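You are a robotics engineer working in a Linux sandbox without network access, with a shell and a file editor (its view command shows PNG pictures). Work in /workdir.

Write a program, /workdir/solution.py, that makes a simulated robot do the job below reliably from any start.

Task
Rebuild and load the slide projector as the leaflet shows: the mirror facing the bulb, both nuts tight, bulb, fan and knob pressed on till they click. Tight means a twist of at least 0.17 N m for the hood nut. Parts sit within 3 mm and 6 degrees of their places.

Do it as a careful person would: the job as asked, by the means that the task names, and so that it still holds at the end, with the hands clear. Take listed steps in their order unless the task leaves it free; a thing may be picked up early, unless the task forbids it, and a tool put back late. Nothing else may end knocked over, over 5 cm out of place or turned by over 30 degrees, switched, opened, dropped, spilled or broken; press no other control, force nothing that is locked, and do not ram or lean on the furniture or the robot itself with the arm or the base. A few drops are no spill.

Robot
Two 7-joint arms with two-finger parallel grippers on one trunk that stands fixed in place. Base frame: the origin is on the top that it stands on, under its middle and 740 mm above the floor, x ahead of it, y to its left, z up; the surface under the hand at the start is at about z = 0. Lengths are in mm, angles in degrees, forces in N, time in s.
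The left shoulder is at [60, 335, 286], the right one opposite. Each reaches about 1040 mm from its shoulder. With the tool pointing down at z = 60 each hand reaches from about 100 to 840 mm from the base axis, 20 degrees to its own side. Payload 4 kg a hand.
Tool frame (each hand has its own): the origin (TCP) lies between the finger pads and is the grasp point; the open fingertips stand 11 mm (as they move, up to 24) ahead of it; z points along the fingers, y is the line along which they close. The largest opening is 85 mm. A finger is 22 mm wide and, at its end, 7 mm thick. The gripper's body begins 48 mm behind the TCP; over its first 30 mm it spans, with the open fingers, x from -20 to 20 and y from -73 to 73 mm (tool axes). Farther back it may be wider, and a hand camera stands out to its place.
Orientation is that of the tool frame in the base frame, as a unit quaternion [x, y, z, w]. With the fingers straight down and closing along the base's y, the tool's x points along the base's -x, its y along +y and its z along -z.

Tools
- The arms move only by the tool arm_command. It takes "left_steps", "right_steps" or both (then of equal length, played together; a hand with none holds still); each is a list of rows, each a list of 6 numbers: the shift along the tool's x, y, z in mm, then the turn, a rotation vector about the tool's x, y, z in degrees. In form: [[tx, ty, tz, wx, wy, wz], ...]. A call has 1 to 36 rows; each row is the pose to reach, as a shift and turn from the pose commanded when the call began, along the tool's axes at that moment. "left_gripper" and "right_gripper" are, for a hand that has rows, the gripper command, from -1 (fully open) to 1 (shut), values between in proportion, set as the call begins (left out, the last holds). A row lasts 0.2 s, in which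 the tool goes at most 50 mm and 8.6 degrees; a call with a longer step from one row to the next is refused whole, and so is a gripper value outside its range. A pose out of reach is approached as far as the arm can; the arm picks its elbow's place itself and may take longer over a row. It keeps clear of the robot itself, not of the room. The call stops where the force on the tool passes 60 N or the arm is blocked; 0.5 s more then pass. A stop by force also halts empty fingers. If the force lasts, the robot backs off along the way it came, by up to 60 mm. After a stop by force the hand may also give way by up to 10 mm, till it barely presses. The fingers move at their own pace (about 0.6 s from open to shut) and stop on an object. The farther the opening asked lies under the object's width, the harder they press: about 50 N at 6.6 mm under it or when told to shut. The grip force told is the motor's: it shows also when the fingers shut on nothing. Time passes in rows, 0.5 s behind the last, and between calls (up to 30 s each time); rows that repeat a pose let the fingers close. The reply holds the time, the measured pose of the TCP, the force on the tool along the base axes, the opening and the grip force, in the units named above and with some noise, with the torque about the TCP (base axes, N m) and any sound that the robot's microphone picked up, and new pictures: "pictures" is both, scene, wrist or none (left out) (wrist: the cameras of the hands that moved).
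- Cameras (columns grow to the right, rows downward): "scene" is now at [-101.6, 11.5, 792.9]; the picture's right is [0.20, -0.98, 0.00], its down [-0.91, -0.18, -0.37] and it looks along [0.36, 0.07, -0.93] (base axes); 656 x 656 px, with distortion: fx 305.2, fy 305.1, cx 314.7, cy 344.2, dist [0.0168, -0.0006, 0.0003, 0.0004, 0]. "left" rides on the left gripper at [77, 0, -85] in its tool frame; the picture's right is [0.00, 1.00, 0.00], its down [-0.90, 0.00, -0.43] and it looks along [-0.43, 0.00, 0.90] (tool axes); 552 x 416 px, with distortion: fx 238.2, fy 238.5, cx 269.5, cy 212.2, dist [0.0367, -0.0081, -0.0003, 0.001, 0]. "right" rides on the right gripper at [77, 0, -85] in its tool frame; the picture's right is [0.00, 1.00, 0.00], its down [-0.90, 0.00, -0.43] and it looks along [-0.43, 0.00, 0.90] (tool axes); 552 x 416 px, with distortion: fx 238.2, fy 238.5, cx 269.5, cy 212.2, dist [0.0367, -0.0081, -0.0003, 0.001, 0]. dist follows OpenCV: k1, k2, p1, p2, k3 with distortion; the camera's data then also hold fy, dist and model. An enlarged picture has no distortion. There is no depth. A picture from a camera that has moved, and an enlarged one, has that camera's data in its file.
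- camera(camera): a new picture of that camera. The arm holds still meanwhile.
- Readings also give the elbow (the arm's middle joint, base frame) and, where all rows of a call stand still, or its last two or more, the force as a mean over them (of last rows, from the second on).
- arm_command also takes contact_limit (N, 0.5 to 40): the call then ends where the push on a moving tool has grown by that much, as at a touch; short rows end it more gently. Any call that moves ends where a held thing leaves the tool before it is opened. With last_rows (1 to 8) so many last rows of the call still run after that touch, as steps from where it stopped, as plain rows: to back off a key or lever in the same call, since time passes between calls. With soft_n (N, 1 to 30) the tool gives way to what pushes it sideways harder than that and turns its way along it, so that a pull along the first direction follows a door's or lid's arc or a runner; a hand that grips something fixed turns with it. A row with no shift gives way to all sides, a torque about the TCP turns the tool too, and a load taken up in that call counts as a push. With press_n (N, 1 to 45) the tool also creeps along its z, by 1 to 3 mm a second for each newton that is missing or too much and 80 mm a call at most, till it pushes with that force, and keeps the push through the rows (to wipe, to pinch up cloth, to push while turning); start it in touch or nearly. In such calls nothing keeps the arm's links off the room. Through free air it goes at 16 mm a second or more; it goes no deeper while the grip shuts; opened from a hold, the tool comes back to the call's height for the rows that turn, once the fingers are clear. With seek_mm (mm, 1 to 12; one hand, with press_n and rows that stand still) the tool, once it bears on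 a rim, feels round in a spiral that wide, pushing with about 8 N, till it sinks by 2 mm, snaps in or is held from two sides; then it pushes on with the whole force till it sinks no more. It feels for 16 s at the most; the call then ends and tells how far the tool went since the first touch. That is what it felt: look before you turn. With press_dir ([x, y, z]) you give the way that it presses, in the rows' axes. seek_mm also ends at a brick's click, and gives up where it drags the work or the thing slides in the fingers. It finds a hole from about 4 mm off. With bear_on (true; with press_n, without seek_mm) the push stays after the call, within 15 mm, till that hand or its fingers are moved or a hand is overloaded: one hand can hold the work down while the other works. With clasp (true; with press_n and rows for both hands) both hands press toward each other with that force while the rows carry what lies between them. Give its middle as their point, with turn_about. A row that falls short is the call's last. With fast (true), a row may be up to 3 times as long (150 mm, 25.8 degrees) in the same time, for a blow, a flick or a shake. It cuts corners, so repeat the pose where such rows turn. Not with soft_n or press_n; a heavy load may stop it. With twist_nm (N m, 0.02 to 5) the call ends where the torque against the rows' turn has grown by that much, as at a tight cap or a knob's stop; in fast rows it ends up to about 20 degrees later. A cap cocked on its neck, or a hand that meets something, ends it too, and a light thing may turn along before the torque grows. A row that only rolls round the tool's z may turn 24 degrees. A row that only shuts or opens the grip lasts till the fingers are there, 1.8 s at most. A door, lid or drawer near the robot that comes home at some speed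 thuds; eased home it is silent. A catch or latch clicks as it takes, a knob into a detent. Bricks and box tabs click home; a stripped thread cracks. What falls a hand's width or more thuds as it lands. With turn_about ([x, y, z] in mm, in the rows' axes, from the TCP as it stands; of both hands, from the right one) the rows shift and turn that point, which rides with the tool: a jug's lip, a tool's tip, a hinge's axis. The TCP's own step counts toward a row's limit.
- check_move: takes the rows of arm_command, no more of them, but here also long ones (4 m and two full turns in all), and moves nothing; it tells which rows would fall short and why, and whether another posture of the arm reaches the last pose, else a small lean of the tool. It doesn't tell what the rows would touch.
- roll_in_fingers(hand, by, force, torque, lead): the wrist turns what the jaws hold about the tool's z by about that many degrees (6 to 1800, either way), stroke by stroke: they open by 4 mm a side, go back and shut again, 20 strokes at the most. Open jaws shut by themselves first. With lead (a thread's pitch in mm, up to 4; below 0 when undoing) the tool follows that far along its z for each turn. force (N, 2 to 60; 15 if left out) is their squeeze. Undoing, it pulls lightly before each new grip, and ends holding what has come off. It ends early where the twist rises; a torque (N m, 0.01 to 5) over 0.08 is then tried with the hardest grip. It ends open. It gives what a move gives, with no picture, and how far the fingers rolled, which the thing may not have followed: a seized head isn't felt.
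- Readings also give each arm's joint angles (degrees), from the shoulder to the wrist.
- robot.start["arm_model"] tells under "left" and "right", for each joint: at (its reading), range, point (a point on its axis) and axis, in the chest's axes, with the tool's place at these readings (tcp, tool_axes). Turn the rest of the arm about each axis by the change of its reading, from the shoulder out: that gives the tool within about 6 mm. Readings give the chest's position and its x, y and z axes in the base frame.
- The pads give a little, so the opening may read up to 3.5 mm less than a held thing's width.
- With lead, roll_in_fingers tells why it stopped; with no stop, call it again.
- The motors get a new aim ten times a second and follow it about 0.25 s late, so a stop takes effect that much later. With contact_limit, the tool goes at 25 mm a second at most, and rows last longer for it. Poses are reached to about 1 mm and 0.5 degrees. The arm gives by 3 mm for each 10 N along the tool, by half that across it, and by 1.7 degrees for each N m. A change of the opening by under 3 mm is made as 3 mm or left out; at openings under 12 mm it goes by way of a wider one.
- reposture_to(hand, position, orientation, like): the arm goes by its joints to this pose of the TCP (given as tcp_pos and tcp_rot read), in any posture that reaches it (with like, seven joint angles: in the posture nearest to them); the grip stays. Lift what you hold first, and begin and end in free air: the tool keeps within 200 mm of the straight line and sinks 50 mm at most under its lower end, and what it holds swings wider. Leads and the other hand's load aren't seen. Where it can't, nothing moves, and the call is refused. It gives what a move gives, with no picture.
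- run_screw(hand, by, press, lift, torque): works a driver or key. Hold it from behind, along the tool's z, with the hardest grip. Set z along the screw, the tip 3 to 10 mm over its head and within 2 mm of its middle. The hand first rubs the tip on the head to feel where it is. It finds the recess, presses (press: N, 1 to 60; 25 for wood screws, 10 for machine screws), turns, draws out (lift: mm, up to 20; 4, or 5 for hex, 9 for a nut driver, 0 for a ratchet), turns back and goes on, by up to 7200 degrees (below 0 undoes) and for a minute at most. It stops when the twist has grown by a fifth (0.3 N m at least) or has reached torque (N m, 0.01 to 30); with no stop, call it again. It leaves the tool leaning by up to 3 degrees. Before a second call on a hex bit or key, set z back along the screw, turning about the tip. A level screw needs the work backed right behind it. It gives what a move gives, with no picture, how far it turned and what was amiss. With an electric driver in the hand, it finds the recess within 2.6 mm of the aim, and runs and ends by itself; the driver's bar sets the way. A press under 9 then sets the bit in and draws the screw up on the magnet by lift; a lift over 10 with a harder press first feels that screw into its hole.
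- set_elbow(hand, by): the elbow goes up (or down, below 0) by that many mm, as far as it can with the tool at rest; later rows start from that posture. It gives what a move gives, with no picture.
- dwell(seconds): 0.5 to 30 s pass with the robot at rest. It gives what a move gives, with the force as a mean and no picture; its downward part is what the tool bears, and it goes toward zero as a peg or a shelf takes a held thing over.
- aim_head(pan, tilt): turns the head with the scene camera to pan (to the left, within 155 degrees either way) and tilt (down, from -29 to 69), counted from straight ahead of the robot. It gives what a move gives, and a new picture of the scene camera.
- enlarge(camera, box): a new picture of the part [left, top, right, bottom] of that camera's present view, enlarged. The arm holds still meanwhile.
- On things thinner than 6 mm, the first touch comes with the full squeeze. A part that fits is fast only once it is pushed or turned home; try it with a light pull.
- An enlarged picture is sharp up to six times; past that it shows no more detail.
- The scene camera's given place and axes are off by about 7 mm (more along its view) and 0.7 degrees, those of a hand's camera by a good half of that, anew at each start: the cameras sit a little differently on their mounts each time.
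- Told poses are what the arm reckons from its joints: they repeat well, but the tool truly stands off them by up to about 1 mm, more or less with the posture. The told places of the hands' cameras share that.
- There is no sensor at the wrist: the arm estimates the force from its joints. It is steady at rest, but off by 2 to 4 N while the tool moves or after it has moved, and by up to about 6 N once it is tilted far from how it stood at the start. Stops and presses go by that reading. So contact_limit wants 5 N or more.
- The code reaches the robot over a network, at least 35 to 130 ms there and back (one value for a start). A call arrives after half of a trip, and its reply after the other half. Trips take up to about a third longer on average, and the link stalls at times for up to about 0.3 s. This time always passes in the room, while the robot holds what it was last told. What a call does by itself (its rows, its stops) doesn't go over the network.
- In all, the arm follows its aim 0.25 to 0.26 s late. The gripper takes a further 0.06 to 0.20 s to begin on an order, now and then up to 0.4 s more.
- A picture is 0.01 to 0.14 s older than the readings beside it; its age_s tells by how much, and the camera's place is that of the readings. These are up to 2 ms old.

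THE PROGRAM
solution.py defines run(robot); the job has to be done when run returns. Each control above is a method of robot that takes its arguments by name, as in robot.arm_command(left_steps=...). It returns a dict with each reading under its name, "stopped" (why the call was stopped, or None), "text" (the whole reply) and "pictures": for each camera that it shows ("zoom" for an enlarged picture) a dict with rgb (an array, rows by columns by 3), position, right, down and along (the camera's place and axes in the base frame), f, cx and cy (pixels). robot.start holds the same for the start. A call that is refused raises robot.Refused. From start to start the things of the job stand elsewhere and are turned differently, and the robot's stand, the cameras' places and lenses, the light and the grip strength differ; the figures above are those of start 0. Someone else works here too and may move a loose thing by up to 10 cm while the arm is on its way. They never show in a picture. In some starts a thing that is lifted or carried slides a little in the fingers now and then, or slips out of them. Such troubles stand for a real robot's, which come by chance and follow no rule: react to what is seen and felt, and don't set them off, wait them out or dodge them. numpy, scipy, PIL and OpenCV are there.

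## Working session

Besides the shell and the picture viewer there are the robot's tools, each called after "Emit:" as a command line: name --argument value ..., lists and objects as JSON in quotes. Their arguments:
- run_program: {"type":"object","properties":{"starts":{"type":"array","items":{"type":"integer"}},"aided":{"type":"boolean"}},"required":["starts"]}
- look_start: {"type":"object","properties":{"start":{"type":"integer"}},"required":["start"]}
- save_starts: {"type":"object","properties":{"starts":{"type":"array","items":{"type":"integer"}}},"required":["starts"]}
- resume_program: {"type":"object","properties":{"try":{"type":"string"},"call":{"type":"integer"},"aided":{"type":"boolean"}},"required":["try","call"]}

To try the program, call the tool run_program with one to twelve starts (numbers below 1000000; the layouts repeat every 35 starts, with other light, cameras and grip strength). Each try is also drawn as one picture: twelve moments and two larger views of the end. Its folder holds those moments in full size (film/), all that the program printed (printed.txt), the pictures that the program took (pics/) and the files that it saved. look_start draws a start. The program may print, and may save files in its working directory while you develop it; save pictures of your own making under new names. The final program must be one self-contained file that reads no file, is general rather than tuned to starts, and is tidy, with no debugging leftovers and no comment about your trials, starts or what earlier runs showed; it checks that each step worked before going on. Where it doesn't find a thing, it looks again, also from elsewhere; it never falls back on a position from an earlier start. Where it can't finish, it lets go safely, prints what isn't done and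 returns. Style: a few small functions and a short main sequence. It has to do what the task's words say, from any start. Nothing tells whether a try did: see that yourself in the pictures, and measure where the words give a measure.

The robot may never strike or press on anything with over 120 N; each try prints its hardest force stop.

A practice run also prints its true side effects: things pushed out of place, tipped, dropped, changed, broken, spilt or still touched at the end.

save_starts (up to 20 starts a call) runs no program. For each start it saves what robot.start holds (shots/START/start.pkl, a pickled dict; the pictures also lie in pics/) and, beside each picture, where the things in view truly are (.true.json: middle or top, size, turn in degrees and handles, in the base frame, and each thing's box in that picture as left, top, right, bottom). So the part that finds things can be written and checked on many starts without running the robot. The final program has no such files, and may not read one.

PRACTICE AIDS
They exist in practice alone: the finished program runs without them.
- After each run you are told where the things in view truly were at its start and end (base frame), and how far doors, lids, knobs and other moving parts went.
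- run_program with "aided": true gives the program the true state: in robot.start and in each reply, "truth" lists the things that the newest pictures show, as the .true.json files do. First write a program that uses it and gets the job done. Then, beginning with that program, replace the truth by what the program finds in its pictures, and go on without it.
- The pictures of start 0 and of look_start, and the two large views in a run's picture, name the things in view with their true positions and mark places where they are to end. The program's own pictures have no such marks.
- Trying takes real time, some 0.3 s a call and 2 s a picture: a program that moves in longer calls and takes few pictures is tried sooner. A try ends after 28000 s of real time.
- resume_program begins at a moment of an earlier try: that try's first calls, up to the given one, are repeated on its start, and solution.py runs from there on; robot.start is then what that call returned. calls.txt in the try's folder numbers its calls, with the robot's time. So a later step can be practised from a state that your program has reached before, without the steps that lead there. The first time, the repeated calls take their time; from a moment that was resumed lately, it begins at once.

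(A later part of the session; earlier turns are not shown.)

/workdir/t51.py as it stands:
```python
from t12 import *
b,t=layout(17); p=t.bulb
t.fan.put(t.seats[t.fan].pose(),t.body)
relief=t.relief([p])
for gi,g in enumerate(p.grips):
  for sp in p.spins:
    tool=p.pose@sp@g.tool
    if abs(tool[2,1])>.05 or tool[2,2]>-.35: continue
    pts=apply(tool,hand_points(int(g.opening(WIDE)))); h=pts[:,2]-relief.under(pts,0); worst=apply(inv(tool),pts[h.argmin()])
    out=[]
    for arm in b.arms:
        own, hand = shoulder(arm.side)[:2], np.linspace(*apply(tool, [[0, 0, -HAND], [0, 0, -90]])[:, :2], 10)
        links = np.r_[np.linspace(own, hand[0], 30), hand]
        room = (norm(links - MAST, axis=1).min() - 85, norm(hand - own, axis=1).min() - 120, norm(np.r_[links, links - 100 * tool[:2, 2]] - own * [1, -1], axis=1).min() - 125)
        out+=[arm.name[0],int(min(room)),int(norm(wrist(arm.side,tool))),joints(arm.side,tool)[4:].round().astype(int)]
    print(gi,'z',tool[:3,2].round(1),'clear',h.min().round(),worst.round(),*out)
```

```bash
cd /workdir/src; cat a_geo.py d_things.py
```

```text
"""Rebuild and load the slide projector. Lengths are in mm, angles in degrees, poses 4 x 4 matrices."""
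import itertools
from collections import Counter
from contextlib import suppress
from functools import cached_property, lru_cache

import cv2
import numpy as np
from numpy.linalg import inv, norm
from scipy.ndimage import maximum_filter1d
from scipy.optimize import linear_sum_assignment
from scipy.spatial.transform import Rotation


class Trouble(Exception):
    """A step did not go as planned; things names those that may not be where they were thought to be."""

    def __init__(self, text, *things):
        super().__init__(text)
        self.things = things


# ---------------------------------------------------------------- poses

def shift(x=0, y=0, z=0):
    T = np.eye(4)
    T[:3, 3] = x, y, z
    return T


def twist(v):
    """The pose with shift v[:3] and rotation vector v[3:]."""
    T = shift(*v[:3])
    T[:3, :3] = cv2.Rodrigues(np.radians(np.array(v[3:], float)))[0]
    return T


def untwist(T):
    return np.r_[T[:3, 3], Rotation.from_matrix(T[:3, :3]).as_rotvec(degrees=True)]


def turn(x=0, y=0, z=0):
    return twist([0, 0, 0, x, y, z])


def at(point, T=np.eye(4)):
    """The orientation of T, placed at point."""
    T = T.copy()
    T[:3, 3] = point
    return T


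def apply(T, points):
    return np.asarray(points) @ T[:3, :3].T + T[:3, 3]


def down(yaw=0, tilt=0):
    """The tool pointing down, turned by yaw and leaning by tilt about its closing line."""
    return turn(z=yaw) @ turn(y=180 + tilt)


UPPER_ARM, FOREARM, HAND = 421, 314.4, 309.5


def shoulder(side):
    return np.array([60, 335 * side, 286])


def wrist(side, T):
    """The way from the shoulder to the wrist for the tool at T."""
    return T[:3, 3] - HAND * T[:3, 2] - shoulder(side)


def arm_angles(way, tip):
    """Heading, lift and bend of an arm, elbow up, that puts the point tip of its forearm at way from the shoulder."""
    out, length = np.sqrt(max(way[0] ** 2 + way[1] ** 2 - tip[1] ** 2, 1)), np.hypot(tip[0], tip[2])
    span = np.clip(np.hypot(out, way[2]), abs(UPPER_ARM - length) + 1, UPPER_ARM + length - 1)
    return np.degrees([np.arctan2(way[1], way[0]) - np.arctan2(tip[1], out),
                       np.arctan2(out, way[2]) - np.arccos((UPPER_ARM ** 2 + span ** 2 - length ** 2) / (2 * UPPER_ARM * span)),
                       np.arccos((span ** 2 - UPPER_ARM ** 2 - length ** 2) / (2 * UPPER_ARM * length)) - np.arctan2(tip[0], tip[2])])


def joints(side, T):
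    """The joint angles that reach T with the elbow up."""
    heading, lift, bend = arm_angles(wrist(side, T), (0, 0, FOREARM))
    R = turn(y=-lift - bend) @ turn(z=-heading) @ T
    a, b, c = np.degrees([np.arctan2(R[1, 2], R[0, 2]), np.arccos(np.clip(R[2, 2], -1, 1)), np.arctan2(-R[2, 1], R[2, 0])])
    return np.array([-side * heading, lift, 0, bend, side * a, b, side * c])


def tool_at(side, point, q):
    """The tool's pose at point, or as near as the arm gets, when the three joints of the wrist stand at q."""
    hand = shift(z=FOREARM) @ turn(z=side * q[0]) @ turn(y=q[1]) @ turn(z=side * q[2] + 180) @ shift(z=HAND)
    heading, lift, bend = arm_angles(point - shoulder(side), hand[:3, 3])
    return shift(*shoulder(side)) @ turn(z=heading) @ turn(y=lift) @ shift(z=UPPER_ARM) @ turn(y=np.clip(bend, 15, 143)) @ hand


# ---------------------------------------------------------------- the things

STILL = [np.eye(4)]
EITHER_WAY = [np.eye(4), turn(z=180)]
ROUND = [turn(z=a) for a in range(0, 360, 15)]
ROLLS = [turn(x=a) for a in range(0, 360, 90)]
SQUARELY = [roll @ flip for roll in ROLLS for flip in EITHER_WAY]
TUMBLES = [turn(*way) for way in Rotation.from_quat(RANDOM.normal(size=(300, 4))).as_rotvec(degrees=True)]
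LEANS = 0, 12, -12, 25, -25, 40, -40
WIDE, LOOSE = 13, 7
TRUST = .45


class Thing:
    """Something on the table. It lies loose or rides on a base: another thing or a hand.

    rests are the ways it lies on the table and spins the turns that leave it as good as it was.
    twins are the turns that keep its outline; its marks tell those apart. It is carried by pace mm a row.
    """

    def __init__(self, name, shape, grips=(), rests=STILL, spins=STILL, twins=STILL, marks=None, pace=20):
        self.name, self.shape, self.grips, self.rests = name, shape, grips, rests
        self.spins, self.twins, self.marks, self.pace = spins, twins, marks, pace
        self.base = self.local = None
        self.fast, self.slots = False, []
        self.size = np.ptp(apply(rests[0], shape.corners)[:, :2], axis=0)
        self.step = np.clip(self.size.min() / 5, 4, 20)

    @property
    def pose(self):
        return self.local if self.base is None else self.base.pose @ self.local

    @property
    def middle(self):
        return apply(self.pose, self.shape.corners.mean(0))

    def put(self, pose, base=None):
        self.base, self.local = base, pose if base is None else inv(base.pose) @ pose

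    def rides(self, other):
        return self is other or self.base is other or isinstance(self.base, Thing) and self.base.rides(other)


class Grip:
    """A way to hold a part: the tool's pose in the part's frame."""

    def __init__(self, tool, width, cost):
        self.tool, self.width, self.cost = tool, width, cost

    def opening(self, spare):
        return max(self.width + spare, 12.5)

    def holds(self, opening):
        return max(self.width - 4.5, 1) < opening < self.width + 2


def grips(width, across, heights, tilts=LEANS, yaws=(0,), rolls=(0,), cost=0, centre=(0, 0, 0)):
    """Grips whose fingertips reach as deep as they can within across of an axis through centre and between two heights."""
    found = []
    for tilt, yaw, roll in itertools.product(tilts, yaws, rolls):
        way = down(0, tilt)[[0, 2], 2].round(3)
        x, z = np.sign(way) * ([across, np.ptp(heights) / 2] - 11 * abs(way[::-1])) + [0, np.mean(heights)]
        tips = shift(*centre) @ turn(x=roll) @ turn(z=yaw) @ shift(x, 0, z) @ down(0, tilt)
        found.append(Grip(tips @ shift(z=-fingertip(width)), width, cost))
    return found


def both_ways(*angles):
    return [*angles, *(-angle for angle in angles)]


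def lying(shape, *turns):
    """The poses of a shape on the table: upright, and tipped over by each of these turns."""
    return STILL + [shift(z=-apply(way, shape.quads)[..., 2].min()) @ way for way in turns]


class Seat:
    """A place for a part on a base. It goes in by depth, against the direction out, and is let go short of the end.

    A part with a finish has to be made fast there: by a 'push', a 'click' or a 'twist'.
    """

    def __init__(self, base, local, depth, out=(0, 0, 1), short=0, force=12, finish=None):
        self.base, self.local, self.depth, self.out, self.short = base, local, depth, np.array(out), short
        self.force, self.finish = force, finish
        self.entry, self.entered, self.upright = depth + 4, max(depth - 5, (depth + short) / 2), out[2] > 0

    def pose(self, gap=0):
        return (self.base.pose if self.base else np.eye(4)) @ shift(*self.out * gap) @ self.local

    @property
    def way(self):
        """The direction out, in the base frame."""
        return (self.pose(1) - self.pose())[:3, 3]

    def gap(self, pose):
        """How far a part at pose is from being all the way in."""
        return (pose - self.pose())[:3, 3] @ self.way

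    def landing(self, gap):
        """Where a part comes to rest that is let go at gap."""
        if self.finish == 'twist':
            return self.pose(self.short)
        return self.pose(gap * (gap > self.short + 2) if self.upright else max(gap, self.short))

    def holds(self, part):
        """Whether the part is here for good."""
        return part.base is self.base and self.gap(part.pose) < 2 and (part.fast or not self.finish)


def flat_part(name, shape, face_heights, spins, marks=None):
    """A slide or an optic, to be held by its edges or its faces, or picked up where it lies flat."""
    half, size = shape.corners[:, 0].max(), np.ptp(shape.corners[:, 1])
    ways, rolls = 2 if spins is ROLLS else 1, range(0, 360, 90) if spins is EITHER_WAY else [0]
    holds = grips(size, 11, (size / 2 - 14, 40), yaws=(0, 180)[:ways], cost=half / 3)
    for cost, height in enumerate(face_heights):
        holds += grips(2 * half, 11, (height, 40), yaws=(90, -90)[:ways], cost=cost + 3 - half)
    holds += grips(size, half + 1, (1, 21), both_ways(30, 45, 60, 75, 90), (0, 180)[:ways], rolls, cost=4)
    return Thing(name, shape, holds, [shift(z=half) @ turn(y=way) for way in (90, -90)[:ways]], spins, SQUARELY, marks)


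def round_part(name, shape, holds):
    """A nut or a knob, which can be turned over by way of its side."""
    radius, _, height = shape.corners.max(0)
    holds += grips(holds[0].width, radius - .5, (.5, height - .5), [*both_ways(45, 55, 90, 125, 135), 180], cost=2)
    return Thing(name, shape, holds, [np.eye(4), shift(-height / 2, 0, radius) @ ALONG_X, shift(z=height) @ turn(y=180)], ROUND)


FAN_GRIPS = grips(16, 11, (17, 40)) + grips(43.5, 14, (1, 23), both_ways(45, 60, 75, 100, 125), (0, 15, 30), cost=2)
BULB_GRIPS = [*grips(18, 8.5, (20, 39), both_ways(45, 55, 65, 75, 90, 105, 120)),
              *grips(18, 11, (24, 50), LEANS[:5], cost=1),
              *(Grip(shift(z=23) @ turn(x=roll) @ down() @ shift(z=4 - fingertip(46)), 46, 6) for roll in (90, -90))]
HOOD_GRIPS = [*grips(24, 11, (64.5, 90), [*LEANS, 50, -50], (0, 180)),
              *grips(60, 14, (64.5, 90), both_ways(45, 55, 75), (90, -90), cost=6),
              *grips(3, 14, (-20, 22), both_ways(130, 168), (0, 180), cost=6, centre=(0, 45.6, 0)),
              *grips(3, 14, (-20, 22), both_ways(130, 168), (0, 180), cost=6, centre=(0, -45.6, 0))]
LENS_GRIPS = grips(46.9, 10, (12, 34), both_ways(35, 50, 65, 78, 90, 102, 115, 130, 145))
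MAGAZINE_GRIPS = [*grips(57.1, 11, (17.5, 40)),
                  *grips(57.1, 14, (2, 24), both_ways(45, 55, 125, 135, 168), cost=4),
                  *grips(26, 14, (0, 30), both_ways(12, 45, 55), rolls=(90, -90), cost=4, centre=(0, 0, 13))]
HOOD_RESTS = lying(HOOD, turn(x=90), turn(x=-90), turn(y=-90), turn(x=180), turn(x=153), turn(x=-153))


class Table:
    """All that is known of the things on the table."""

    def __init__(self):
        self.trunk = Thing('trunk', TRUNK)
        self.trunk.put(np.eye(4))
        self.body = Thing('body', BASE + FITTINGS)
        self.leaflet = Thing('leaflet', LEAFLET)
        self.fan = Thing('fan', FAN, FAN_GRIPS, lying(FAN, turn(y=20), turn(y=40), turn(y=128.5)), ROUND[::3])
        self.bulb = Thing('bulb', BULB, BULB_GRIPS, [shift(-23, 0, 9) @ ALONG_X], ROUND, pace=12)
        self.mirror = flat_part('mirror', MIRROR, (11.5, 17), ROLLS, MIRROR_FACES)
        self.optics = [self.mirror] + [
            flat_part(name, shape, (11.5, 17), SQUARELY)
            for name, shape in (('rear condenser', CONDENSER), ('heat filter', FILTER), ('front condenser', CONDENSER))]
        self.hood = Thing('hood', HOOD, HOOD_GRIPS, HOOD_RESTS, twins=EITHER_WAY, marks=HOOD_HOLES)
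        self.nuts = [round_part(name, NUT, grips(24.5, 11, (4, 30))) for name in ('rear nut', 'front nut')]
        self.knob = round_part('knob', KNOB, grips(28, 11, (3, 30)))
        self.lens = Thing('lens', LENS, LENS_GRIPS, [shift(z=22.9) @ turn(y=85.3)], ROUND, pace=12)
        self.magazine = Thing('magazine', MAGAZINE, MAGAZINE_GRIPS, lying(MAGAZINE, turn(x=90), ALONG_X, turn(x=180)), EITHER_WAY)
        self.slides = [flat_part(f'{colour} slide', shape, [19.5], EITHER_WAY, LANDSCAPE) for colour, shape in SLIDES.items()]
        self.racks = {Thing('slide rack', SLIDE_RACK, spins=EITHER_WAY): (self.slides, SLIDE_RACK_SLOTS, 31),
                      Thing('optics rack', OPTIC_RACK, spins=EITHER_WAY): (self.optics, OPTIC_RACK_SLOTS, 29)}
        for rack, (plates, slots, height) in self.racks.items():
            for plate in plates:
                plate.slots = [Seat(rack, shift(x, 0, height) @ flip, 14, force=8) for x in slots for flip in EITHER_WAY[:len(plate.rests)]]
        self.loose = [self.body, self.leaflet, self.hood, *self.racks, self.magazine, Thing('cradle', CRADLE),
                      Thing('stand', STAND, spins=ROUND), self.fan, self.lens, self.bulb, *self.nuts, self.knob]

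    @cached_property
    def seats(self):
        """Where the leaflet puts each part."""
        body = self.body
        return {
            self.fan: Seat(body, shift(*FAN_SHAFT, 44), 11, finish='click'),
            self.bulb: Seat(body, shift(*SOCKET, 40), 8, finish='click'),
            **{plate: Seat(body, shift(x, AXIS, 63), 20, finish='push' if plate.shape is FILTER else None)
               for plate, x in zip(self.optics, OPTIC_SLOTS)},
            self.hood: Seat(body, shift(-53.5, AXIS, 40), 16),
            **{nut: Seat(body, shift(*stud, 102), 13, short=6, finish='twist') for nut, stud in zip(self.nuts, STUDS)},
            self.knob: Seat(body, shift(*KNOB_SHAFT, 44), 11, finish='click'),
            self.lens: Seat(body, shift(100.2, AXIS, 65) @ ALONG_X, 44, out=(1, 0, 0), short=2.5, force=8),
            self.magazine: Seat(body, shift(*FRAME, 40), 8, short=5, force=8),
            **{slide: Seat(self.magazine, shift(x, 0, 29), 22) for slide, x in zip(self.slides, SLIDE_SLOTS)}}

    def known(self, but=()):
        return [thing for thing in (self.trunk, *self.loose, *self.optics, *self.slides)
                if thing.local is not None and not any(thing.rides(other) for other in but)]

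    def expect(self, pictures, but):
        """Let the pictures expect the mat and all known things but some."""
        shapes = [self.mat] + [thing.shape.moved(thing.pose) for thing in self.known(but)]
        for picture in pictures:
            picture.expect(shapes)

    def relief(self, but):
        return Relief(union(thing.shape.moved(thing.pose) for thing in self.known(but)))

    def measure_mat(self, pictures):
        ground = grid((-200, -900), (900, 900), 10)
        blue = vote(ground, pictures, lambda picture: picture.fit(['mat'])) > .35
        xs, ys = ground[blue.sum(1) > 25, 0, 0], ground[0, blue.sum(0) > 15, 1]
        self.low, self.high = np.array([xs[0], ys[0]]), np.array([xs[-1], ys[-1]]) + 10
        self.mat = union(patch(25, 25, 'mat').moved(shift(*corner + [25, 25, -1]))
                         for corner in grid(self.low - 10, self.high - 20, 50).reshape(-1, 3))

    def stops(self, part, relief):
        """Where a part can be set down on its way: in the free slots of its rack and on the roomiest spots of the mat."""
        spots = grid(np.maximum(self.low + 80, (150, -500)), np.minimum(self.high - 80, (560, 501)), 20).reshape(-1, 3)
        room = relief.room(spots)
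        roomy = room > norm(part.shape.corners - part.shape.corners.mean(0), axis=1).max() + 12
        rating = room.clip(0, 90) - abs(spots[:, 1]) / 10 - norm(spots - part.middle, axis=1) / 20
        spots = distinct(np.array([shift(*spot) for spot in spots])[roomy], rating[roomy], np.zeros(3), 100, 7)
        return [slot for slot in part.slots if slot.base.local is not None and relief.clearance(slot.pose()[None, :3, 3], 8) > 0] + [
            Seat(None, spot @ turn(z=yaw) @ rest, 8, force=8) for spot in spots for rest in part.rests for yaw in self.yaws(part, rest, 30)]

    def yaws(self, thing, rest, step):
        """The different ways that a thing can be turned on the table."""
        if thing is self.leaflet:
            return np.arange(-30, 31, step)
        return np.arange(0, 360 / sum(rest[2, :3] @ spin[:3, :3] @ rest[2, :3] > .9999 for spin in thing.spins), step)

    def figure(self, thing):
        """The shape that a thing shows together with what rides on it."""
        if thing in self.racks and thing.local is None:
            plates, slots, height = self.racks[thing]
            return union([thing.shape] + [plates[0].shape.painted('any').moved(shift(x, 0, height)) for x in slots])
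        return union([thing.shape] + [other.shape.moved(inv(thing.pose) @ other.pose)
                                      for other in self.known() if other is not thing and other.rides(thing)])

    def matches(self, thing, pictures, rest, spots, tumbled=False):
        """The merits and poses of the best matches for a thing that lies by rest, or tumbled, near one of these spots."""
        shape = self.figure(thing)
        middle, size, step = shape.corners.mean(0), thing.size, thing.step
        angle, spots = np.degrees(step / size.max()), spots + [0, 0, apply(rest, middle)[2]]
        votes = vote(spots, pictures, lambda picture: picture.surprise(set(shape.paints) - {'any'}, size.min()))
        spots = spots[np.argsort(-votes)[:700 if tumbled else 2500]]
        ways = [turn(z=yaw) @ at(0, rest) for yaw in self.yaws(thing, rest, 2 * angle)] + TUMBLES * tumbled
        seeds = np.repeat(np.float32([ways @ shift(*-middle)]), len(spots), 0)
        seeds[..., :3, 3] += spots[:, None]
        free = np.array([1, 1, tumbled, tumbled, tumbled, 1])
        poses = list(search(shape, seeds.reshape(-1, 4, 4), pictures, free * np.repeat([step / 2, angle], 3)))
        flips = [] if thing is self.leaflet else [inv(rest) @ turn(z=180) @ rest] + [turn(x=180)] * tumbled
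        poses += [at(apply(poses[0], middle), poses[0] @ flip) @ shift(*-middle) for flip in flips]
        spread = np.maximum(free * np.repeat([step, 6], 3), [0, 0, .3, .05, .05, 0])
        matches = [judge(shape, pose, pictures, spread, np.geomspace(1.3 * step, 1.5, 6)) for pose in poses]
        for _ in range(12 * tumbled):
            pose = jitter(best(matches)[1][None], middle, [2, 2, 4, 10, 10, 10])[0]
            matches.append(judge(shape, pose, pictures, spread, np.geomspace(step, 1.5, 5)))
        return matches

    def find(self, thing, pictures, fallen=False):
        """The merit and the pose of the best match for a thing that rests on the table or, if fallen, may lie anyhow."""
        self.expect(pictures, [thing])
        relief, spots = self.relief([thing]), grid(self.low, self.high, thing.step).reshape(-1, 3)
        seats = [seat for seat in ([self.seats[thing], *thing.slots] if fallen else []) if seat.base.local is not None]
        matches = [judge(self.figure(thing), pose, pictures, [2, 2, *[2 if fallen else .05] * 3, 2], (3, 2, 1.5, 1.5))
                   for pose in [seat.pose(seat.short) for seat in seats] + [thing.pose] * (thing.local is not None)]
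        if not fallen:
            return best(matches + self.matches(thing, pictures, thing.rests[0], spots[relief.under(spots, 3) == 0]))
        tops = spots + np.outer(relief.under(spots, 0), [0, 0, 1])
        matches += [match for rest in thing.rests for match in self.matches(thing, pictures, rest, tops)]
        spots = np.vstack([spots[relief.under(spots, 15) + thing.size.max() > z] + [0, 0, z] for z in np.arange(0, 130, thing.step)])
        matches += [(merit - .05, pose) for merit, pose in self.matches(thing, pictures, thing.rests[0], spots, True)]
        return best((merit - relief.unrest(apply(pose, thing.shape.scatter(400)[0])) / 30, pose) for merit, pose in matches)

    def settle(self, thing, pose, pictures, trust):
        """Note a thing as found at pose: which way round it is, and whether it stands in its seat or in a slot.

        Its marks tell the way round, against some trust that it has not turned far.
        """
        twins, rating = pose @ thing.twins, np.zeros(len(thing.twins))
        if thing.marks:
            rating += likeness(thing.marks, twins, pictures, 200) + [level(thing.marks, twin, pictures)[0] for twin in twins]
        log('marks', thing.name, rating)  #dev
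        if thing.local is not None:
            rating += [trust * np.interp(norm(untwist(inv(thing.pose) @ twin)[3:]), [0, 30, 90], [1, .95, 0]) for twin in twins]
        pose = twins[rating.argmax()]
        if thing.spins is ROUND:
            pose = pose @ turn(z=np.degrees(np.arctan2(pose[2, 1], pose[2, 0])))
        thing.put(pose)
        seats = [self.seats[thing], *thing.slots] if thing in self.seats else []
        for seat, spin in itertools.product([seat for seat in seats if seat.base.local is not None], thing.spins):
            gap = seat.gap(pose)
            if -5 < gap < seat.entered and norm(untwist(inv(seat.pose(gap) @ spin) @ pose) / [5, 5, 5, 7, 7, 20]) < 1:
                thing.put(seat.pose(gap) @ spin, seat.base)

    def confirm(self, part, pictures):
        """Whether the pictures show a part in its seat, the right way round."""
        self.expect(pictures, [part])
        seat = self.seats[part]
        merit, pose = judge(self.figure(part), part.pose, pictures, [1.5, 1.5, 1.5, .5, .5, .5], (3, 2, 1.5, 1, 1))
        log('confirm', part.name, merit, seat.gap(pose))  #dev
        if merit > .5 and part is self.mirror:
            self.settle(part, part.pose, pictures, TRUST / 2)
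        return merit > .5 and seat.gap(pose) < 2.7 and seat.holds(part)

    def sort_plates(self, rack, pictures):
        """Tell by their colours which plate stands in which slot of a rack."""
        plates, slots, height = self.racks[rack]
        places = rack.pose @ np.array([shift(x, 0, height) for x in slots])
        self.expect(pictures, plates)
        rims = [patch(plate.shape.corners[:, 0].max() - .5, 20, plate.shape.paints[len(plate.shape.paints) // 2])
                .moved(shift(z=plate.shape.corners[:, 2].max())) for plate in plates]
        rating = [likeness(rim, places, pictures, 40) for rim in rims]
        for plate, slot in zip(plates, linear_sum_assignment(rating, maximize=True)[1]):
            plate.put(places[slot], rack)

    def take_stock(self, pictures, things):
        """Find these things on the table, the clearest first."""
        matches = {}
        for thing in things:
            matches[thing] = self.find(thing, pictures)
            if np.ptp(thing.shape.corners, axis=0).max() > 100:
                self.accept(thing, *matches.pop(thing), pictures, .6)
        while matches:
            thing = max(matches, key=lambda thing: matches[thing][0])
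            if self.accept(thing, *matches.pop(thing), pictures):
                for other, (_, pose) in matches.items():
                    if norm(pose[:3, 3] - thing.pose[:3, 3]) < 60:
                        matches[other] = self.find(other, pictures)

    def accept(self, thing, merit, pose, pictures, least=.75, trust=TRUST):
        """Note a match if it is good enough, and tell whether it is."""
        log('match', thing.name, merit, pose)  #dev
        if merit > least:
            fresh = thing.local is None
            self.settle(thing, pose, pictures, trust)
            if fresh and thing in self.racks:
                self.sort_plates(thing, pictures)
        return merit > least


def best(matches):
    return max(matches, key=lambda match: match[0])


def level(shape, pose, pictures):
    """Fit a shape's edges from a pose that is nearly right, without tilting it. Gives the share found and the pose."""
    def stepped(x):
        return pose @ twist([*x[:3], 0, 0, x[3]])

    x, share = align(shape, pictures, lambda x, picture: picture.view @ stepped(x), [1.5, 1.5, 1, .4], (2, 1.3, .8))
    return share, stepped(x)


def judge(shape, pose, pictures, spread, reaches):
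    """Fit a shape's edges from pose on, by steps along the base's axes. Gives the match's merit and its pose."""
    def stepped(x):
        return at(pose[:3, 3] + x[:3], turn(*x[3:]) @ pose)

    x, share = align(shape, pictures, lambda x, picture: picture.view @ stepped(x), spread, reaches)
    poses = stepped(x)[None]
    return share + likeness(shape, poses, pictures, 600, True)[0] - spill(shape, poses, pictures)[0] / 2, poses[0]
```

```bash
cd /workdir/src; cat b_shapes.py; cat z_dev.py
```

```text
# ---------------------------------------------------------------- shapes

class Shape:
    """Painted quads, with the edges between them and the normals on both sides of each edge."""

    def __init__(self, *arrays):
        self.quads, self.normals, self.paints, self.edges, self.sides, self.marked = self.arrays = arrays

    def __add__(self, other):
        return union([self, other])

    def moved(self, T):
        R = T[:3, :3].T
        return Shape(apply(T, self.quads), self.normals @ R, self.paints, apply(T, self.edges), self.sides @ R, self.marked)

    @cached_property
    def corners(self):
        """The outermost points."""
        points = self.quads.reshape(-1, 3)
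        return np.unique(points[(points @ np.transpose(list(itertools.product((-1, 0, 1), repeat=3)))).argmax(0)], axis=0)

    def painted(self, paint):
        return Shape(self.quads, self.normals, np.full(len(self.paints), paint), *self.arrays[3:])

    def scatter(self, count=None, gap=None):
        """Points spread over the surface, with their normals and paints."""
        a, b, c, d = self.quads.transpose(1, 0, 2)
        area = np.cumsum(norm(np.cross(c - a, d - b), axis=1) / 2)
        count = count or int(area[-1] / gap ** 2)
        face = np.searchsorted(area, (np.arange(count) + .5) / count * area[-1])
        u, v = (np.arange(count) * [[.7548777], [.5698403]] % 1)[..., None]
        points = (a[face] * (1 - u) + b[face] * u) * (1 - v) + (d[face] * (1 - u) + c[face] * u) * v
        return points, self.normals[face], self.paints[face]


def union(shapes):
    return Shape(*map(np.concatenate, zip(*(shape.arrays for shape in shapes))))


def skin(rings, paints):
    """The surface over a stack of rings of points, with one paint or one for each band."""
    rings = np.array(rings, float)
    ahead = np.roll(rings, -1, 1)
    quads = np.stack([rings[:-1], ahead[:-1], ahead[1:], rings[1:]], 2)
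    N = np.cross(quads[:, :, 2] - quads[:, :, 0], quads[:, :, 3] - quads[:, :, 1])
    N /= norm(N, axis=2, keepdims=True)
    paints = np.broadcast_to(np.array(paints.split())[:, None], N.shape[:2])
    edges = np.r_[np.stack([rings[:-1], rings[1:]], 2), np.stack([rings, ahead], 2)]
    sides = np.r_[np.stack([np.roll(N, 1, 1), N], 2), np.stack([np.r_[N[:1], N], np.r_[N, N[-1:]]], 2)]
    marked = (sides[:, :, 0] * sides[:, :, 1]).sum(2) < .855
    marked[len(N):] |= np.r_[paints, [[''] * N.shape[1]]] != np.r_[[[''] * N.shape[1]], paints]
    real = norm(edges[:, :, 0] - edges[:, :, 1], axis=2) > 1e-3
    return Shape(quads.reshape(-1, 4, 3), N.reshape(-1, 3), paints.ravel(), edges[real], sides[real], marked[real])


def circle(n):
    angles = np.arange(n) * 2 * np.pi / n
    return np.c_[np.cos(angles), np.sin(angles)]


def lathe(profile, paints, n=32):
    """A body of revolution about z; the profile of (radius, height) runs up the outside."""
    return skin([np.c_[r * circle(n), [z] * n] for r, z in profile], paints)


def slab(x, y, profile, paints):
    """Like lathe, for a rectangle of half sizes x and y; the profile gives (inset, height)."""
    return skin([np.c_[SQUARE * np.maximum([x - inset, y - inset], 0) * (inset < 99), [z] * 4] for inset, z in profile], paints)


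def block(x0, x1, y0, y1, z0, z1, paint):
    return slab((x1 - x0) / 2, (y1 - y0) / 2, [(99, z0), (0, z0), (0, z1), (99, z1)], paint).moved(shift((x0 + x1) / 2, (y0 + y1) / 2))


def ridge(x0, x1, y0, y1, z0, z1, bevels, paint):
    """A block without a bottom, whose top is bevelled at its (x0, x1, y0, y1) sides."""
    foot = np.array([x0, x1, y0, y1], float)
    top = foot + np.multiply(bevels, [1, -1, 1, -1])
    levels = (foot, z0), (foot, z1 - 1.6 * max(bevels)), (top, z1), (np.repeat([x0 + x1, y0 + y1], 2) / 2, z1)
    return skin([np.c_[r[[1, 0, 0, 1]], r[[3, 3, 2, 2]], [z] * 4] for r, z in levels], paint)


def twice(shape):
    return shape + shape.moved(turn(z=180))


def tray(length, width, height, slots, gap, paint):
    """Side walls and the dividers between slots, for a rack or the magazine."""
    ends = np.r_[-length, np.repeat(slots, 2) + np.tile([-gap, gap], len(slots)), length].reshape(-1, 2)
    dividers = union(ridge(a, b, 3 - width, width - 3, 0, height, (2, 2, 0, 0), paint) for a, b in ends)
    return dividers + twice(ridge(-length, length, width - 3, width, 0, height, (0, 0, 1.1, 0), paint))


def plate(thickness, rim, window, paint):
    """A frame that stands across x; its rim and its window are rings of points."""
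    rings = [np.c_[[side * thickness / 2] * len(ring), ring] for side in (-1, 1) for ring in [0 * window, window, rim][::-side]]
    return skin(rings, f'any {paint} {paint} {paint} any')


def disc(radius, paint):
    return lathe([(radius, 0), (0, 0)], paint, 24)


def patch(x, y, paint):
    return slab(x, y, [(0, 0), (99, 0)], paint)


SQUARE = np.array([[1, 1], [-1, 1], [-1, -1], [1, -1]])
ALONG_X = turn(y=90)
AXIS = 40
FAN_SHAFT, SOCKET, KNOB_SHAFT, FRAME = (-116, AXIS), (-49, AXIS), (99, -55), (-36, -56)
STUDS = (-135, 74), (15, 3)
OPTIC_SLOTS = -77, -21, 3, 27
SLIDE_SLOTS = np.arange(-45, 46, 18)

SHAFT = lathe([(8, 40), (8, 44), (3, 44), (3, 54), (2, 55), (0, 55)], 'grey grey steel steel steel', 20)
POSTS = twice(ridge(-6.43, 6.43, 23.5, 26.57, 40, 60, (0, 0, 1.2, 0), 'steel')
              + ridge(3.35, 6.43, 19.5, 23.5, 40, 60, (1.2, 0, 0, 0), 'steel')
              + ridge(-6.43, -3.35, 19.5, 23.5, 40, 60, (0, 1.2, 0, 0), 'steel'))
BASE = skin([np.c_[(np.repeat(SQUARE, 4, 0) * [146, 91] + r * circle(12)[(np.arange(16) - np.arange(16) // 4) % 12]) * (r > 0), [z] * 16]
             for r, z in [(1, 4), (3.1, 5.3), (4, 7.5), (4, 36.5), (3.1, 38.7), (1.8, 39.7), (.1, 40), (0, 40)]], 'beige')
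FITTINGS = union([
    SHAFT.moved(shift(*FAN_SHAFT)), SHAFT.moved(shift(*KNOB_SHAFT)),
    lathe([(11, 40), (11, 48), (6.25, 48), (6.25, 40), (0, 40)], 'white white any any').moved(shift(*SOCKET)),
    *(POSTS.moved(shift(x, AXIS)) for x in OPTIC_SLOTS),
    *(lathe([(2.8, 40), (2.8, 114), (2, 115), (0, 115)], 'steel', 16).moved(shift(*stud)) for stud in STUDS),
    block(49, 55, 10, 22, 40, 94, 'grey'), block(49, 55, 58, 70, 40, 94, 'grey'),
    block(49, 55, 22, 58, 79, 94, 'grey'), block(49, 55, 22, 58, 40, 51, 'grey'),
    lathe([(20.45, 73.1), (25.2, 73.1), (25.2, 109.2), (20.45, 109.2), (20.45, 73.1)], 'grey').moved(shift(0, AXIS, 65) @ ALONG_X),
    slab(59.8, 33.2, [(0, 40), (0, 48), (2.5, 48), (4, 46.5), (4, 40)], 'grey').moved(shift(*FRAME))])

FAN = lathe([(0, 0), (22, 0), (22, 3), (8, 3), (8, 31), (7, 32), (0, 32)], 'orange') + union(
    block(8, 21.5, -.7, .7, 3, 15, 'orange').moved(turn(z=45 * i)) for i in range(8))
BULB = lathe([(0, 0), (4, 0), (6, 2), (6, 14), (9, 18), (9, 42), (7, 46), (0, 46)], 'steel steel steel cream cream cream cream')
KNOB = lathe([(0, 0), (14, 0), (14, 16.5), (12.5, 18), (10, 18), (0, 18)], 'black black black black steel')
NUT = lathe([(3.3, 0), (7, 0), (7, 4), (12.3, 4), (12.3, 14), (3.3, 14), (3.3, 0)], 'brass brass brass brass brass any')
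LENS = lathe([(0, -35), (18.5, -35), (20, -33.5), (20, 9), (23.45, 9), (23.45, 34), (22.45, 35), (17.8, 35), (0, 35)],
             'steel steel steel black black black black any')
HOOD_HOLES = union(disc(3.8, 'black').moved(shift(*hole, 62.05)) for hole in ((-81.5, 34), (68.5, -37)))
HOOD = union([
    block(-94.75, 94.75, -47.1, 47.1, 59, 62, 'grey'), block(-94.75, -91.75, -44.1, 44.1, 0, 59, 'grey'),
    block(-94.75, 94.75, 44.1, 47.1, 0, 59, 'grey'), block(-94.75, 94.75, -47.1, -44.1, 0, 59, 'grey'),
    slab(30, 12, [(0, 62), (0, 80), (99, 80)], 'any white'),
    *(patch(1.75, 8.4, 'black').moved(shift(6.75 * i - 23.6, 0, 80.05)) for i in range(8)),
    HOOD_HOLES])
MAGAZINE = union([tray(55, 28.55, 26, SLIDE_SLOTS, 1.8, 'pale'), patch(55, 28.55, 'pale').moved(shift(z=-.45) @ turn(x=180)),
                  *(patch(1.8, 25.5, 'black').moved(shift(x, 0, 22.8)) for x in SLIDE_SLOTS)])
SLIDES = {colour: plate(3, SQUARE * 25, SQUARE * [18, 12], colour) for colour in ('white', 'blue', 'yellow', 'green', 'red', 'orange')}
LANDSCAPE = twice(union(patch(2.5, 18, paint).moved(shift(1.5, 0, z) @ ALONG_X) for paint, z in (('sky', 9.5), ('hill', -9.5))))
MIRROR, FILTER, CONDENSER = (plate(6, 23 * circle(24) / abs(circle(24)).max(1, keepdims=True), 17.75 * circle(24), colour)
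                             for colour in ('red', 'green', 'black'))
MIRROR_FACES = disc(17, 'shine').moved(ALONG_X @ shift(z=3)) + disc(17, 'dull').moved(turn(y=-90) @ shift(z=3))
SLIDE_RACK_SLOTS, OPTIC_RACK_SLOTS = np.arange(-80, 81, 32), np.arange(-54, 55, 36)
SLIDE_RACK = tray(93.7, 28.5, 20, SLIDE_RACK_SLOTS, 1.9, 'wood')
OPTIC_RACK = tray(73.5, 26.5, 20, OPTIC_RACK_SLOTS, 3.4, 'wood')
STAND = lathe([(22, 0), (22, 5), (12, 5), (12, 14), (6, 14), (0, 14)], 'wood wood wood wood any')
CRADLE = block(-30.7, 30.7, -23.7, 23.7, 0, 4, 'wood') + union(block(-30.7, 5, y, y + 8, 4, 14, 'wood') for y in (-23.7, 15.7))
LEAFLET = slab(1.5, 212, [(0, z) for z in np.linspace(0, 302, 16)], 'paper').moved(turn(y=30)) + block(3, 200, -212, 212, 0, 2, 'paper')
MAST = -25, 0
TRUNK = union([lathe([(50, 0), (50, 75), (0, 75)], 'any', 16), block(-60, 45, -30, 30, 75, 130, 'any'),
               lathe([(25, 130), (25, 700)], 'any', 8).moved(shift(*MAST)),
               *(lathe([(48, 0), (52, 330), (0, 330)], 'any', 16).moved(shift(60, y)) for y in (-335, 335))])


def fingertip(opening):
    """How far the fingers end ahead of the TCP."""
    return np.interp(opening, [0, 25, 45, 60, 75, 85], [24, 24, 22, 19, 15, 11])


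def hand_boxes(opening):
    """Boxes round the fingers, gripper, camera and wrist in the tool frame, as x0, x1, y0, y1, z0, z1."""
    h, tip = opening / 2, fingertip(opening)
    finger = [(-11, 11, h, h + 7, tip - 38, tip), (-7.5, 7.5, h + 7, h + 13, tip - 40, tip - 6),
              (-18, 18, h, h + 31, tip - 55, tip - 38), (-20, 20, 0, 62 + h / 3, -90, tip - 47)]
    return np.array(finger + [(a, b, -d, -c, e, f) for a, b, c, d, e, f in finger]
                    + [(-46, 46, -46, 46, -350, -85), (-57, 98, -18, 18, -117, -80), (0, 80, -45, 45, -165, -135)])


@lru_cache
def hand_points(opening):
    """Points in the tool frame all over the hand and the way that its pads close, close-set on the fingers."""
    boxes = hand_boxes(opening)
    boxes[[0, 4], [2, 3]] += -9, 9
    boxes = [block(*box, 'any') for box in boxes]
    return np.vstack([np.r_[box.corners, box.scatter(gap=2.5 if box.corners[:, 2].max() > -22 else 7)[0]] for box in boxes])


class Relief:
    """How high a shape stands over the table, in cells of 1 mm, with margins of several widths round it."""
    CORNER, SIZE, MARGINS = (-300, -1000), (1300, 2000), (0, 1, 3, 8, 15)

    def __init__(self, shape):
        self.tenths = {0: np.zeros(self.SIZE[::-1], np.uint16)}
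        tops = shape.quads[..., 2].max(1)
        for i in np.argsort(tops):
            cv2.fillConvexPoly(self.tenths[0], np.int32((shape.quads[i, :, :2] - self.CORNER) * 16), float(10 * tops[i]), shift=4)

    def cells(self, points):
        return tuple(np.clip(points[:, :2] - self.CORNER + .5, 0, np.subtract(self.SIZE, 1)).astype(int).T[::-1])

    def under(self, points, margin):
        if margin not in self.tenths:
            self.tenths[margin] = cv2.dilate(self.tenths[0], cv2.getStructuringElement(cv2.MORPH_ELLIPSE, (2 * margin + 1,) * 2))
        return self.tenths[margin][self.cells(points)] / 10

    def room(self, points):
        """How far each point is from the nearest thing."""
        return cv2.distanceTransform(np.uint8(self.tenths[0] == 0), cv2.DIST_L2, 3)[self.cells(points)]

    def clearance(self, points, margin):
        return (points[:, 2] - self.under(points, margin)).min()

    def unrest(self, points):
        """How far the points of a thing would be sunk into the table or afloat in the air."""
        return max(-points[:, 2].min() - 1, self.clearance(points, 3) - 2, 0)


# ---------------------------------------------------------------- dev harness
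import pickle, time, traceback, os, re
np.set_printoptions(suppress=True, precision=2, linewidth=200)
_LOG = open('log.txt', 'w')
_N = {'calls': 0, 'pics': 0}


def _fmt(a):
    if isinstance(a, np.ndarray) and a.shape == (4, 4): return str(untwist(a).round(1))
    if isinstance(a, (float, np.floating)): return f'{a:.2f}'
    return str(a)


def log(*a, picture=None, pictures=(), shape=None, pose=None):
    tag = ''
    pictures = [picture] if picture is not None else pictures
    if len(pictures):
        _N['pics'] += 1
        os.makedirs('dbg', exist_ok=True)
        name = f"dbg/{_N['pics']:03d}_{a[0]}_{str(a[1]).replace(' ', '_')[:20] if isinstance(a[1], str) else ''}"
        ims = []
        for p in pictures:
            k = 1.5 if len(pictures) == 1 else 1
            im = cv2.resize(p.raw[..., ::-1], None, fx=k, fy=k, interpolation=cv2.INTER_CUBIC)
            if shape is not None:
                pts, _ = outline(p, shape, p.view @ pose)
                for q in (p.pixels(apply(p.view @ pose, pts)) + .5) * k - .5:
                    cv2.circle(im, (int(q[0] * 16), int(q[1] * 16)), int(8 * k), (255, 0, 255), -1, cv2.LINE_AA, 4)
            ims.append(cv2.resize(im, (int(552 * k), int(416 * k))))
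        ims += [0 * ims[0]] * (-len(ims) % 3 if len(ims) > 1 else 0)
        cv2.imwrite(name + '.jpg', np.vstack([np.hstack(ims[i:i + 3]) for i in range(0, len(ims), 3)]))
        pickle.dump(dict(pics=[(p.data, p.tool, p.arm.name, p.opening) for p in pictures], pose=pose, state=_state(_N['bench']), truth=_N.get('truth')), open(name + '.pkl', 'wb'))
        tag = f"[{_N['pics']}]"
    print(*map(_fmt, a), tag, file=_LOG, flush=True)


_init = Picture.__init__
def _init2(self, data, arm):
    _init(self, data, arm); self.raw = data['rgb']; self.data = data; self.opening = arm.opening
Picture.__init__ = _init2


class Spy:
    def __init__(self, robot, calls=0):
        self.robot, self.start, self.Refused = robot, robot.start, robot.Refused
        _N['calls'] = calls

    def __getattr__(self, name):
        def call(**k):
            _N['calls'] += 1
            r = getattr(self.robot, name)(**k)
            if r.get('truth'): _N['truth'] = r['truth']
            if name != 'enlarge':
                h = k.get('hand') or ('left' if 'left_steps' in k else 'right')
                opts = {a: b for a, b in k.items() if not a.endswith('steps') and a not in ('hand', 'position', 'orientation', 'like')}
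                rows = k.get(h + '_steps')
                extra = [l for l in r['text'].split('\n') if not re.match(r'(t|left_[\w ]+|right_[\w ]+|chest \w+|head pan, tilt):', l) and 'joints allow' not in l]
                print(f"   #{_N['calls']} t={r.get('t')} {name} {h} {len(rows) if rows else ''} {np.round(rows[-1], 1) if rows else ''} {opts or ''} -> {r.get(h + '_tcp_pos')} F{r.get(h + '_force')} o{r.get(h + '_opening')} q{np.round(r.get(h + '_joint angles', [])).astype(int)} {extra or ''}", file=_LOG, flush=True)
            return r
        return call


_NAMES = {'rear condenser': 'condenser', 'front condenser': 'condenser', 'rear nut': 'nut', 'front nut': 'nut', 'heat filter': 'filter', 'lens': 'projection', 'hood': 'lamp hood', 'bulb': 'projector bulb', 'magazine': 'slide magazine'}
def truth(part, arm):
    key = _NAMES.get(part.name, part.name.replace(' slide', ' photo'))
    mid = apply(part.pose, (part.shape.corners.min(0) + part.shape.corners.max(0)) / 2)
    c = [t for t in _N.get('truth') or [] if key in t['name']]
    if c:
        t = min(c, key=lambda t: norm(mid - t['centre']))
        log('truth', 'err(tool)', (t['centre'] - mid) @ arm.pose[:3, :3], 'tilt', t.get('tilt'), 'mine', np.degrees(np.arccos(np.clip(part.pose[2, 2], -1, 1))))


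def _things(table):
    return [*table.loose, *table.optics, *table.slides]


def _state(bench):
    t = bench.table
    return dict(things={x.name: (getattr(x.base, 'name', None), x.local) for x in _things(t)}, low=getattr(t, 'low', None), high=getattr(t, 'high', None),
                arms={a.name: (a.eye, a.mat, a.pose) for a in bench.arms}, calls=_N['calls'], v2=True, fast=[x.name for x in _things(t) if x.fast])


def checkpoint(bench, label):
    pickle.dump(_state(bench), open(f'state_{label}.pkl', 'wb'))
    log('==== checkpoint', label, 'call', _N['calls'], 'cpu', time.process_time())


def restore(bench, state):
    t = bench.table
    by = {x.name: x for x in (*_things(t), *bench.arms)}
    for name, (base, local) in state['things'].items():
        by[name].base, by[name].local, by[name].fast = by.get(base), local, name in state['fast']
    for a in bench.arms:
        a.eye, a.mat = state['arms'][a.name][:2]
    t.low, t.high = state['low'], state['high']
    t.mat = union(patch(25, 25, 'mat').moved(shift(*corner + [25, 25, -1])) for corner in grid(t.low - 10, t.high - 20, 50).reshape(-1, 3))
    _N['calls'] = state['calls']
```

```bash
cd /workdir; cat t12.py; cat x4.py; cat sm; OMP_NUM_THREADS=1 python3 t51.py 2>&1 | tail -40
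```

```text
from devv import *
exec(open('src/f_job.py').read())
R=[]
HOOKS['plan']=lambda n,tot,first,arm,grip,seat: R.append(f'{n[:6]}:{tot:.1f}{arm[0]}{grip}'+('*' if seat else ''))
class Rob: start={f'{h}_{k}':v for h in('left','right') for k,v in dict(tcp_pos=[0,0,0],tcp_rot=[0,0,0,1],force=[0,0,0],opening=85).items()}|{'text':'','left_joint angles':[0]*7,'right_joint angles':[0]*7}
def layout(s):
    b=Fitter(Rob); t=b.table; by={x.name:x for x in (*t.loose,*t.optics,*t.slides)}
    for n,(ba,l) in pickle.load(open(f'tmp/lay{s}.pkl','rb')).items(): by[n].base,by[n].local=by.get(ba),l
    t.leaflet.put(pickle.load(open(f'tmp/layout{s}.pkl','rb'))['leaflet'][1])
    t.low,t.high=np.array([-50,-550]),np.array([730,690])
    for a in b.arms: a.pose=a.rest
    m=t.optics[0]
    if m.pose[1,0]>0: m.local=m.local@turn(z=180)
    return b,t
def route(b,part):
    t=b.table; seat=t.seats[part]
    try:
        for _ in range(5):
            arm,grip,s,s0,s1=b.plan(part); part.put(s.pose(),s.base)
            if s is seat: break
    except (Trouble,TypeError): pass
    part.put(seat.pose(),seat.base)
if __name__=='__main__':
  for s in map(int,sys.argv[1:]):
    b,t=layout(s); R.clear(); t0=time.process_time()
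    relief=Relief(union(x.shape.moved(x.pose) for x in (t.trunk,t.body,t.leaflet)))
    nv=[sum(bool(b.views(arm,apply(t.body.pose,[0,0,50]),d,[tu],[ti,-ti,ti+15,ti-15],relief)) for tu,d,ti in ((-100, 400, 10), (-100, 250, -10), (0, 330, 25), (0, 250, 0), (100, 250, 10), (100, 400, -10))) for arm in b.arms]
    for part,seat in t.seats.items():
        route(b,part)
        try:
            top=part.shape.corners[:,2].max()
            if seat.finish=='twist': b.easiest(part, part.pose, grips(24.5, 11, (4.5, 30), [0], range(0, 360, 15)))
            else: b.easiest(part,part.pose@shift(z=top),PUSHES)
        except Trouble: R.append('NOPRESS')
    print(s,nv,*R,round(time.process_time()-t0),flush=True)

RESUME = '/workdir/runs/030_start18/state_knob.pkl'
def rebuild(fitter):
    t = fitter.table; t.knob.fast = False
    fitter.install(t.knob)
    fitter.look_round(t.knob.middle, 200, [t.knob]); log('knob', [q for q in _N['truth'] if 'knob' in q['name']])
    log('-- a click that went unheard'); t.knob.fast = False
    fitter.install(t.knob)
    fitter.look_round(t.knob.middle, 200, [t.knob]); log('knob', [q for q in _N['truth'] if 'knob' in q['name']])
#!/usr/bin/env python3
# sm RUN.. : one line per start
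import sys,re,glob
for pat in sys.argv[1:]:
  for d in sorted(glob.glob(f'/workdir/runs/{pat}*'),key=lambda s:int(s.split('start')[1])):
    cur=''
    for l in open(d+'/log.txt'):
        w=l.split()
        if not w: continue
        if w[0]=='plan': m=re.search(r'(\S+) \S+ (left|right) (\d+) (.)',l); cur+=f' {w[1][:4]}:{m[2][0]}{m[3]}'+('*' if m[4]=='(' else '')
        elif w[0]=='gap': cur+=' g'+re.search(r' (-?\d+\.\d)\d ',l)[1]+'!'*('True' in l)
        elif w[0]=='press': cur+=f' p{w[1]}:{w[2][:-1]}'+'!'*int(w[3])
        elif w[0]=='tighten': cur+=f' T{w[1][:-1]}'
        elif w[0]=='locate': cur+=' L'+re.search(r' (-?\d+\.\d\d) ',l)[1]
        elif w[0]=='DROP': cur+=' DROP'
        elif w[0]=='review': cur+=' REV'+l[7:l.index(']')+1]
        elif w[0]=='inspect': cur+=' i'+re.search(r' (-?\d+\.\d\d) ',l)[1]
        elif 'Error' in l or w[0]=='trouble': cur+=' <<'+l.replace('trouble ','').strip()[:90]+'>>'
        elif w[0]=='====': cur+=f' #{w[-3]}|'
    print(d.split('/')[-1],cur)
0 z [-0.6 -0.4 -0.7] clear -36.0 [ 93.   6. -80.] l 52 323 [-12  45   0] r 47 864 [-26 121 -38]
1 z [-0.4 -0.4 -0.8] clear -13.0 [ 93.   6. -80.] l 39 278 [-14  34   1] r 34 827 [-20 115 -37]
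2 z [-0.3 -0.3 -0.9] clear 1.0 [11.  7. 23.] l 24 232 [-20  21   4] r 19 786 [-15 108 -38]
3 z [-0.2 -0.2 -1. ] clear 1.0 [11.  6. 23.] l 8 184 [-55   7  34] r 3 744 [ -9 101 -39]
4 z [ 0.  0. -1.] clear -221.0 [-46. -46. -85.] l -16 114 [180  41 140] r -21 678 [  0  68 -42]
5 z [ 0.2  0.2 -1. ] clear -286.0 [-20. -67. -24.] l -53 77 [160  50  96] r -58 616 [ 16  46 -58]
6 z [ 0.4  0.3 -0.9] clear -300.0 [-18. -47. -15.] l -53 109 [156  48  50] r -58 564 [ 47  34 -91]
7 z [-0.6 -0.4 -0.7] clear -10.0 [-57.  18. -80.] l 52 323 [-12  45 180] r 47 864 [-26 121 142]
8 z [-0.4 -0.4 -0.8] clear 1.0 [-11.   6.  23.] l 39 278 [ -14   34 -179] r 34 827 [-20 115 143]
9 z [-0.3 -0.3 -0.9] clear 1.0 [-11.  22.  23.] l 24 232 [ -20   21 -176] r 19 786 [-15 108 142]
10 z [-0.2 -0.2 -1. ] clear -201.0 [ 98.  18. -80.] l 8 184 [ -55    7 -146] r 3 744 [ -9 101 141]
11 z [ 0.  0. -1.] clear -226.0 [ 98.  18. -80.] l -16 114 [180  41 -40] r -21 678 [  0  68 138]
12 z [ 0.2  0.2 -1. ] clear -286.0 [ 20.  67. -24.] l -53 77 [160  50 -84] r -58 616 [ 16  46 122]
13 z [ 0.4  0.3 -0.9] clear -300.0 [ 18.  47. -15.] l -53 109 [ 156   48 -130] r -58 564 [47 34 89]
17 z [-0.7 -0.6 -0.4] clear -88.0 [ 98.   6. -82.] l 74 410 [-10  66   0] r 69 931 [-38 133 -42]
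18 z [-0.7 -0.6 -0.4] clear -52.0 [-57.  18. -80.] l 74 410 [-10  66 180] r 69 931 [-38 133 138]
19 z [ 0.5 -0.7 -0.5] clear -318.0 [ 18. -61. -19.] l -41 255 [-32  32  18] r -65 896 [ 37 128  44]
19 z [ 0.4 -0.6 -0.7] clear -308.0 [ 18. -60. -19.] l -45 186 [-69  18  51] r -88 847 [ 28 119  42]
19 z [ 0.3 -0.4 -0.9] clear -298.0 [ 18. -60. -19.] l -46 122 [-146   32  117] r -111 792 [ 19 110  41]
19 z [ 0.2 -0.2 -1. ] clear -290.0 [ 18. -60. -19.] l -46 85 [-161   51   93] r -99 732 [10 99 43]
19 z [ 0.  0. -1.] clear -284.0 [ 18. -60. -19.] l -21 110 [180  44  48] r -26 673 [ 0 67 47]
19 z [-0.2  0.2 -1. ] clear -155.0 [  70.  -44. -135.] l 0 172 [ 91   7 115] r -5 618 [-16  47  63]
19 z [-0.3  0.4 -0.9] clear -14.0 [-20.  72. -28.] l 20 241 [ 22  24 175] r 15 573 [-45  37  94]
19 z [-0.4  0.6 -0.7] clear -16.0 [ -7.  71. -28.] l 40 309 [ 15  42 179] r 35 543 [-76  41 129]
19 z [-0.5  0.7 -0.5] clear -19.0 [  0.  72. -29.] l 55 374 [ 12  58 179] r 50 534 [-93  55 150]
20 z [ 0.5 -0.7 -0.5] clear -318.0 [-18.  61. -19.] l -41 255 [ -32   32 -162] r -65 896 [  37  128 -136]
20 z [ 0.4 -0.6 -0.7] clear -308.0 [-18.  61. -19.] l -45 186 [ -69   18 -129] r -88 847 [  28  119 -138]
20 z [ 0.3 -0.4 -0.9] clear -298.0 [-18.  60. -19.] l -46 122 [-146   32  -63] r -111 792 [  19  110 -139]
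20 z [ 0.2 -0.2 -1. ] clear -290.0 [-18.  60. -19.] l -46 85 [-161   51  -87] r -99 732 [  10   99 -137]
20 z [ 0.  0. -1.] clear -284.0 [-18.  60. -19.] l -21 110 [ 180   44 -132] r -26 673 [   0   67 -133]
20 z [-0.2  0.2 -1. ] clear 0.0 [ 20. -70. -32.] l 0 172 [ 91   7 -65] r -5 618 [ -16   47 -117]
20 z [-0.3  0.4 -0.9] clear -14.0 [ 20. -72. -28.] l 20 241 [22 24 -5] r 15 573 [-45  37 -86]
20 z [-0.4  0.6 -0.7] clear -13.0 [  4. -68. -28.] l 40 309 [15 42 -1] r 35 543 [-76  41 -51]
20 z [-0.5  0.7 -0.5] clear -49.0 [  98.  -12. -114.] l 55 374 [12 58 -1] r 50 534 [-93  55 -30]
```

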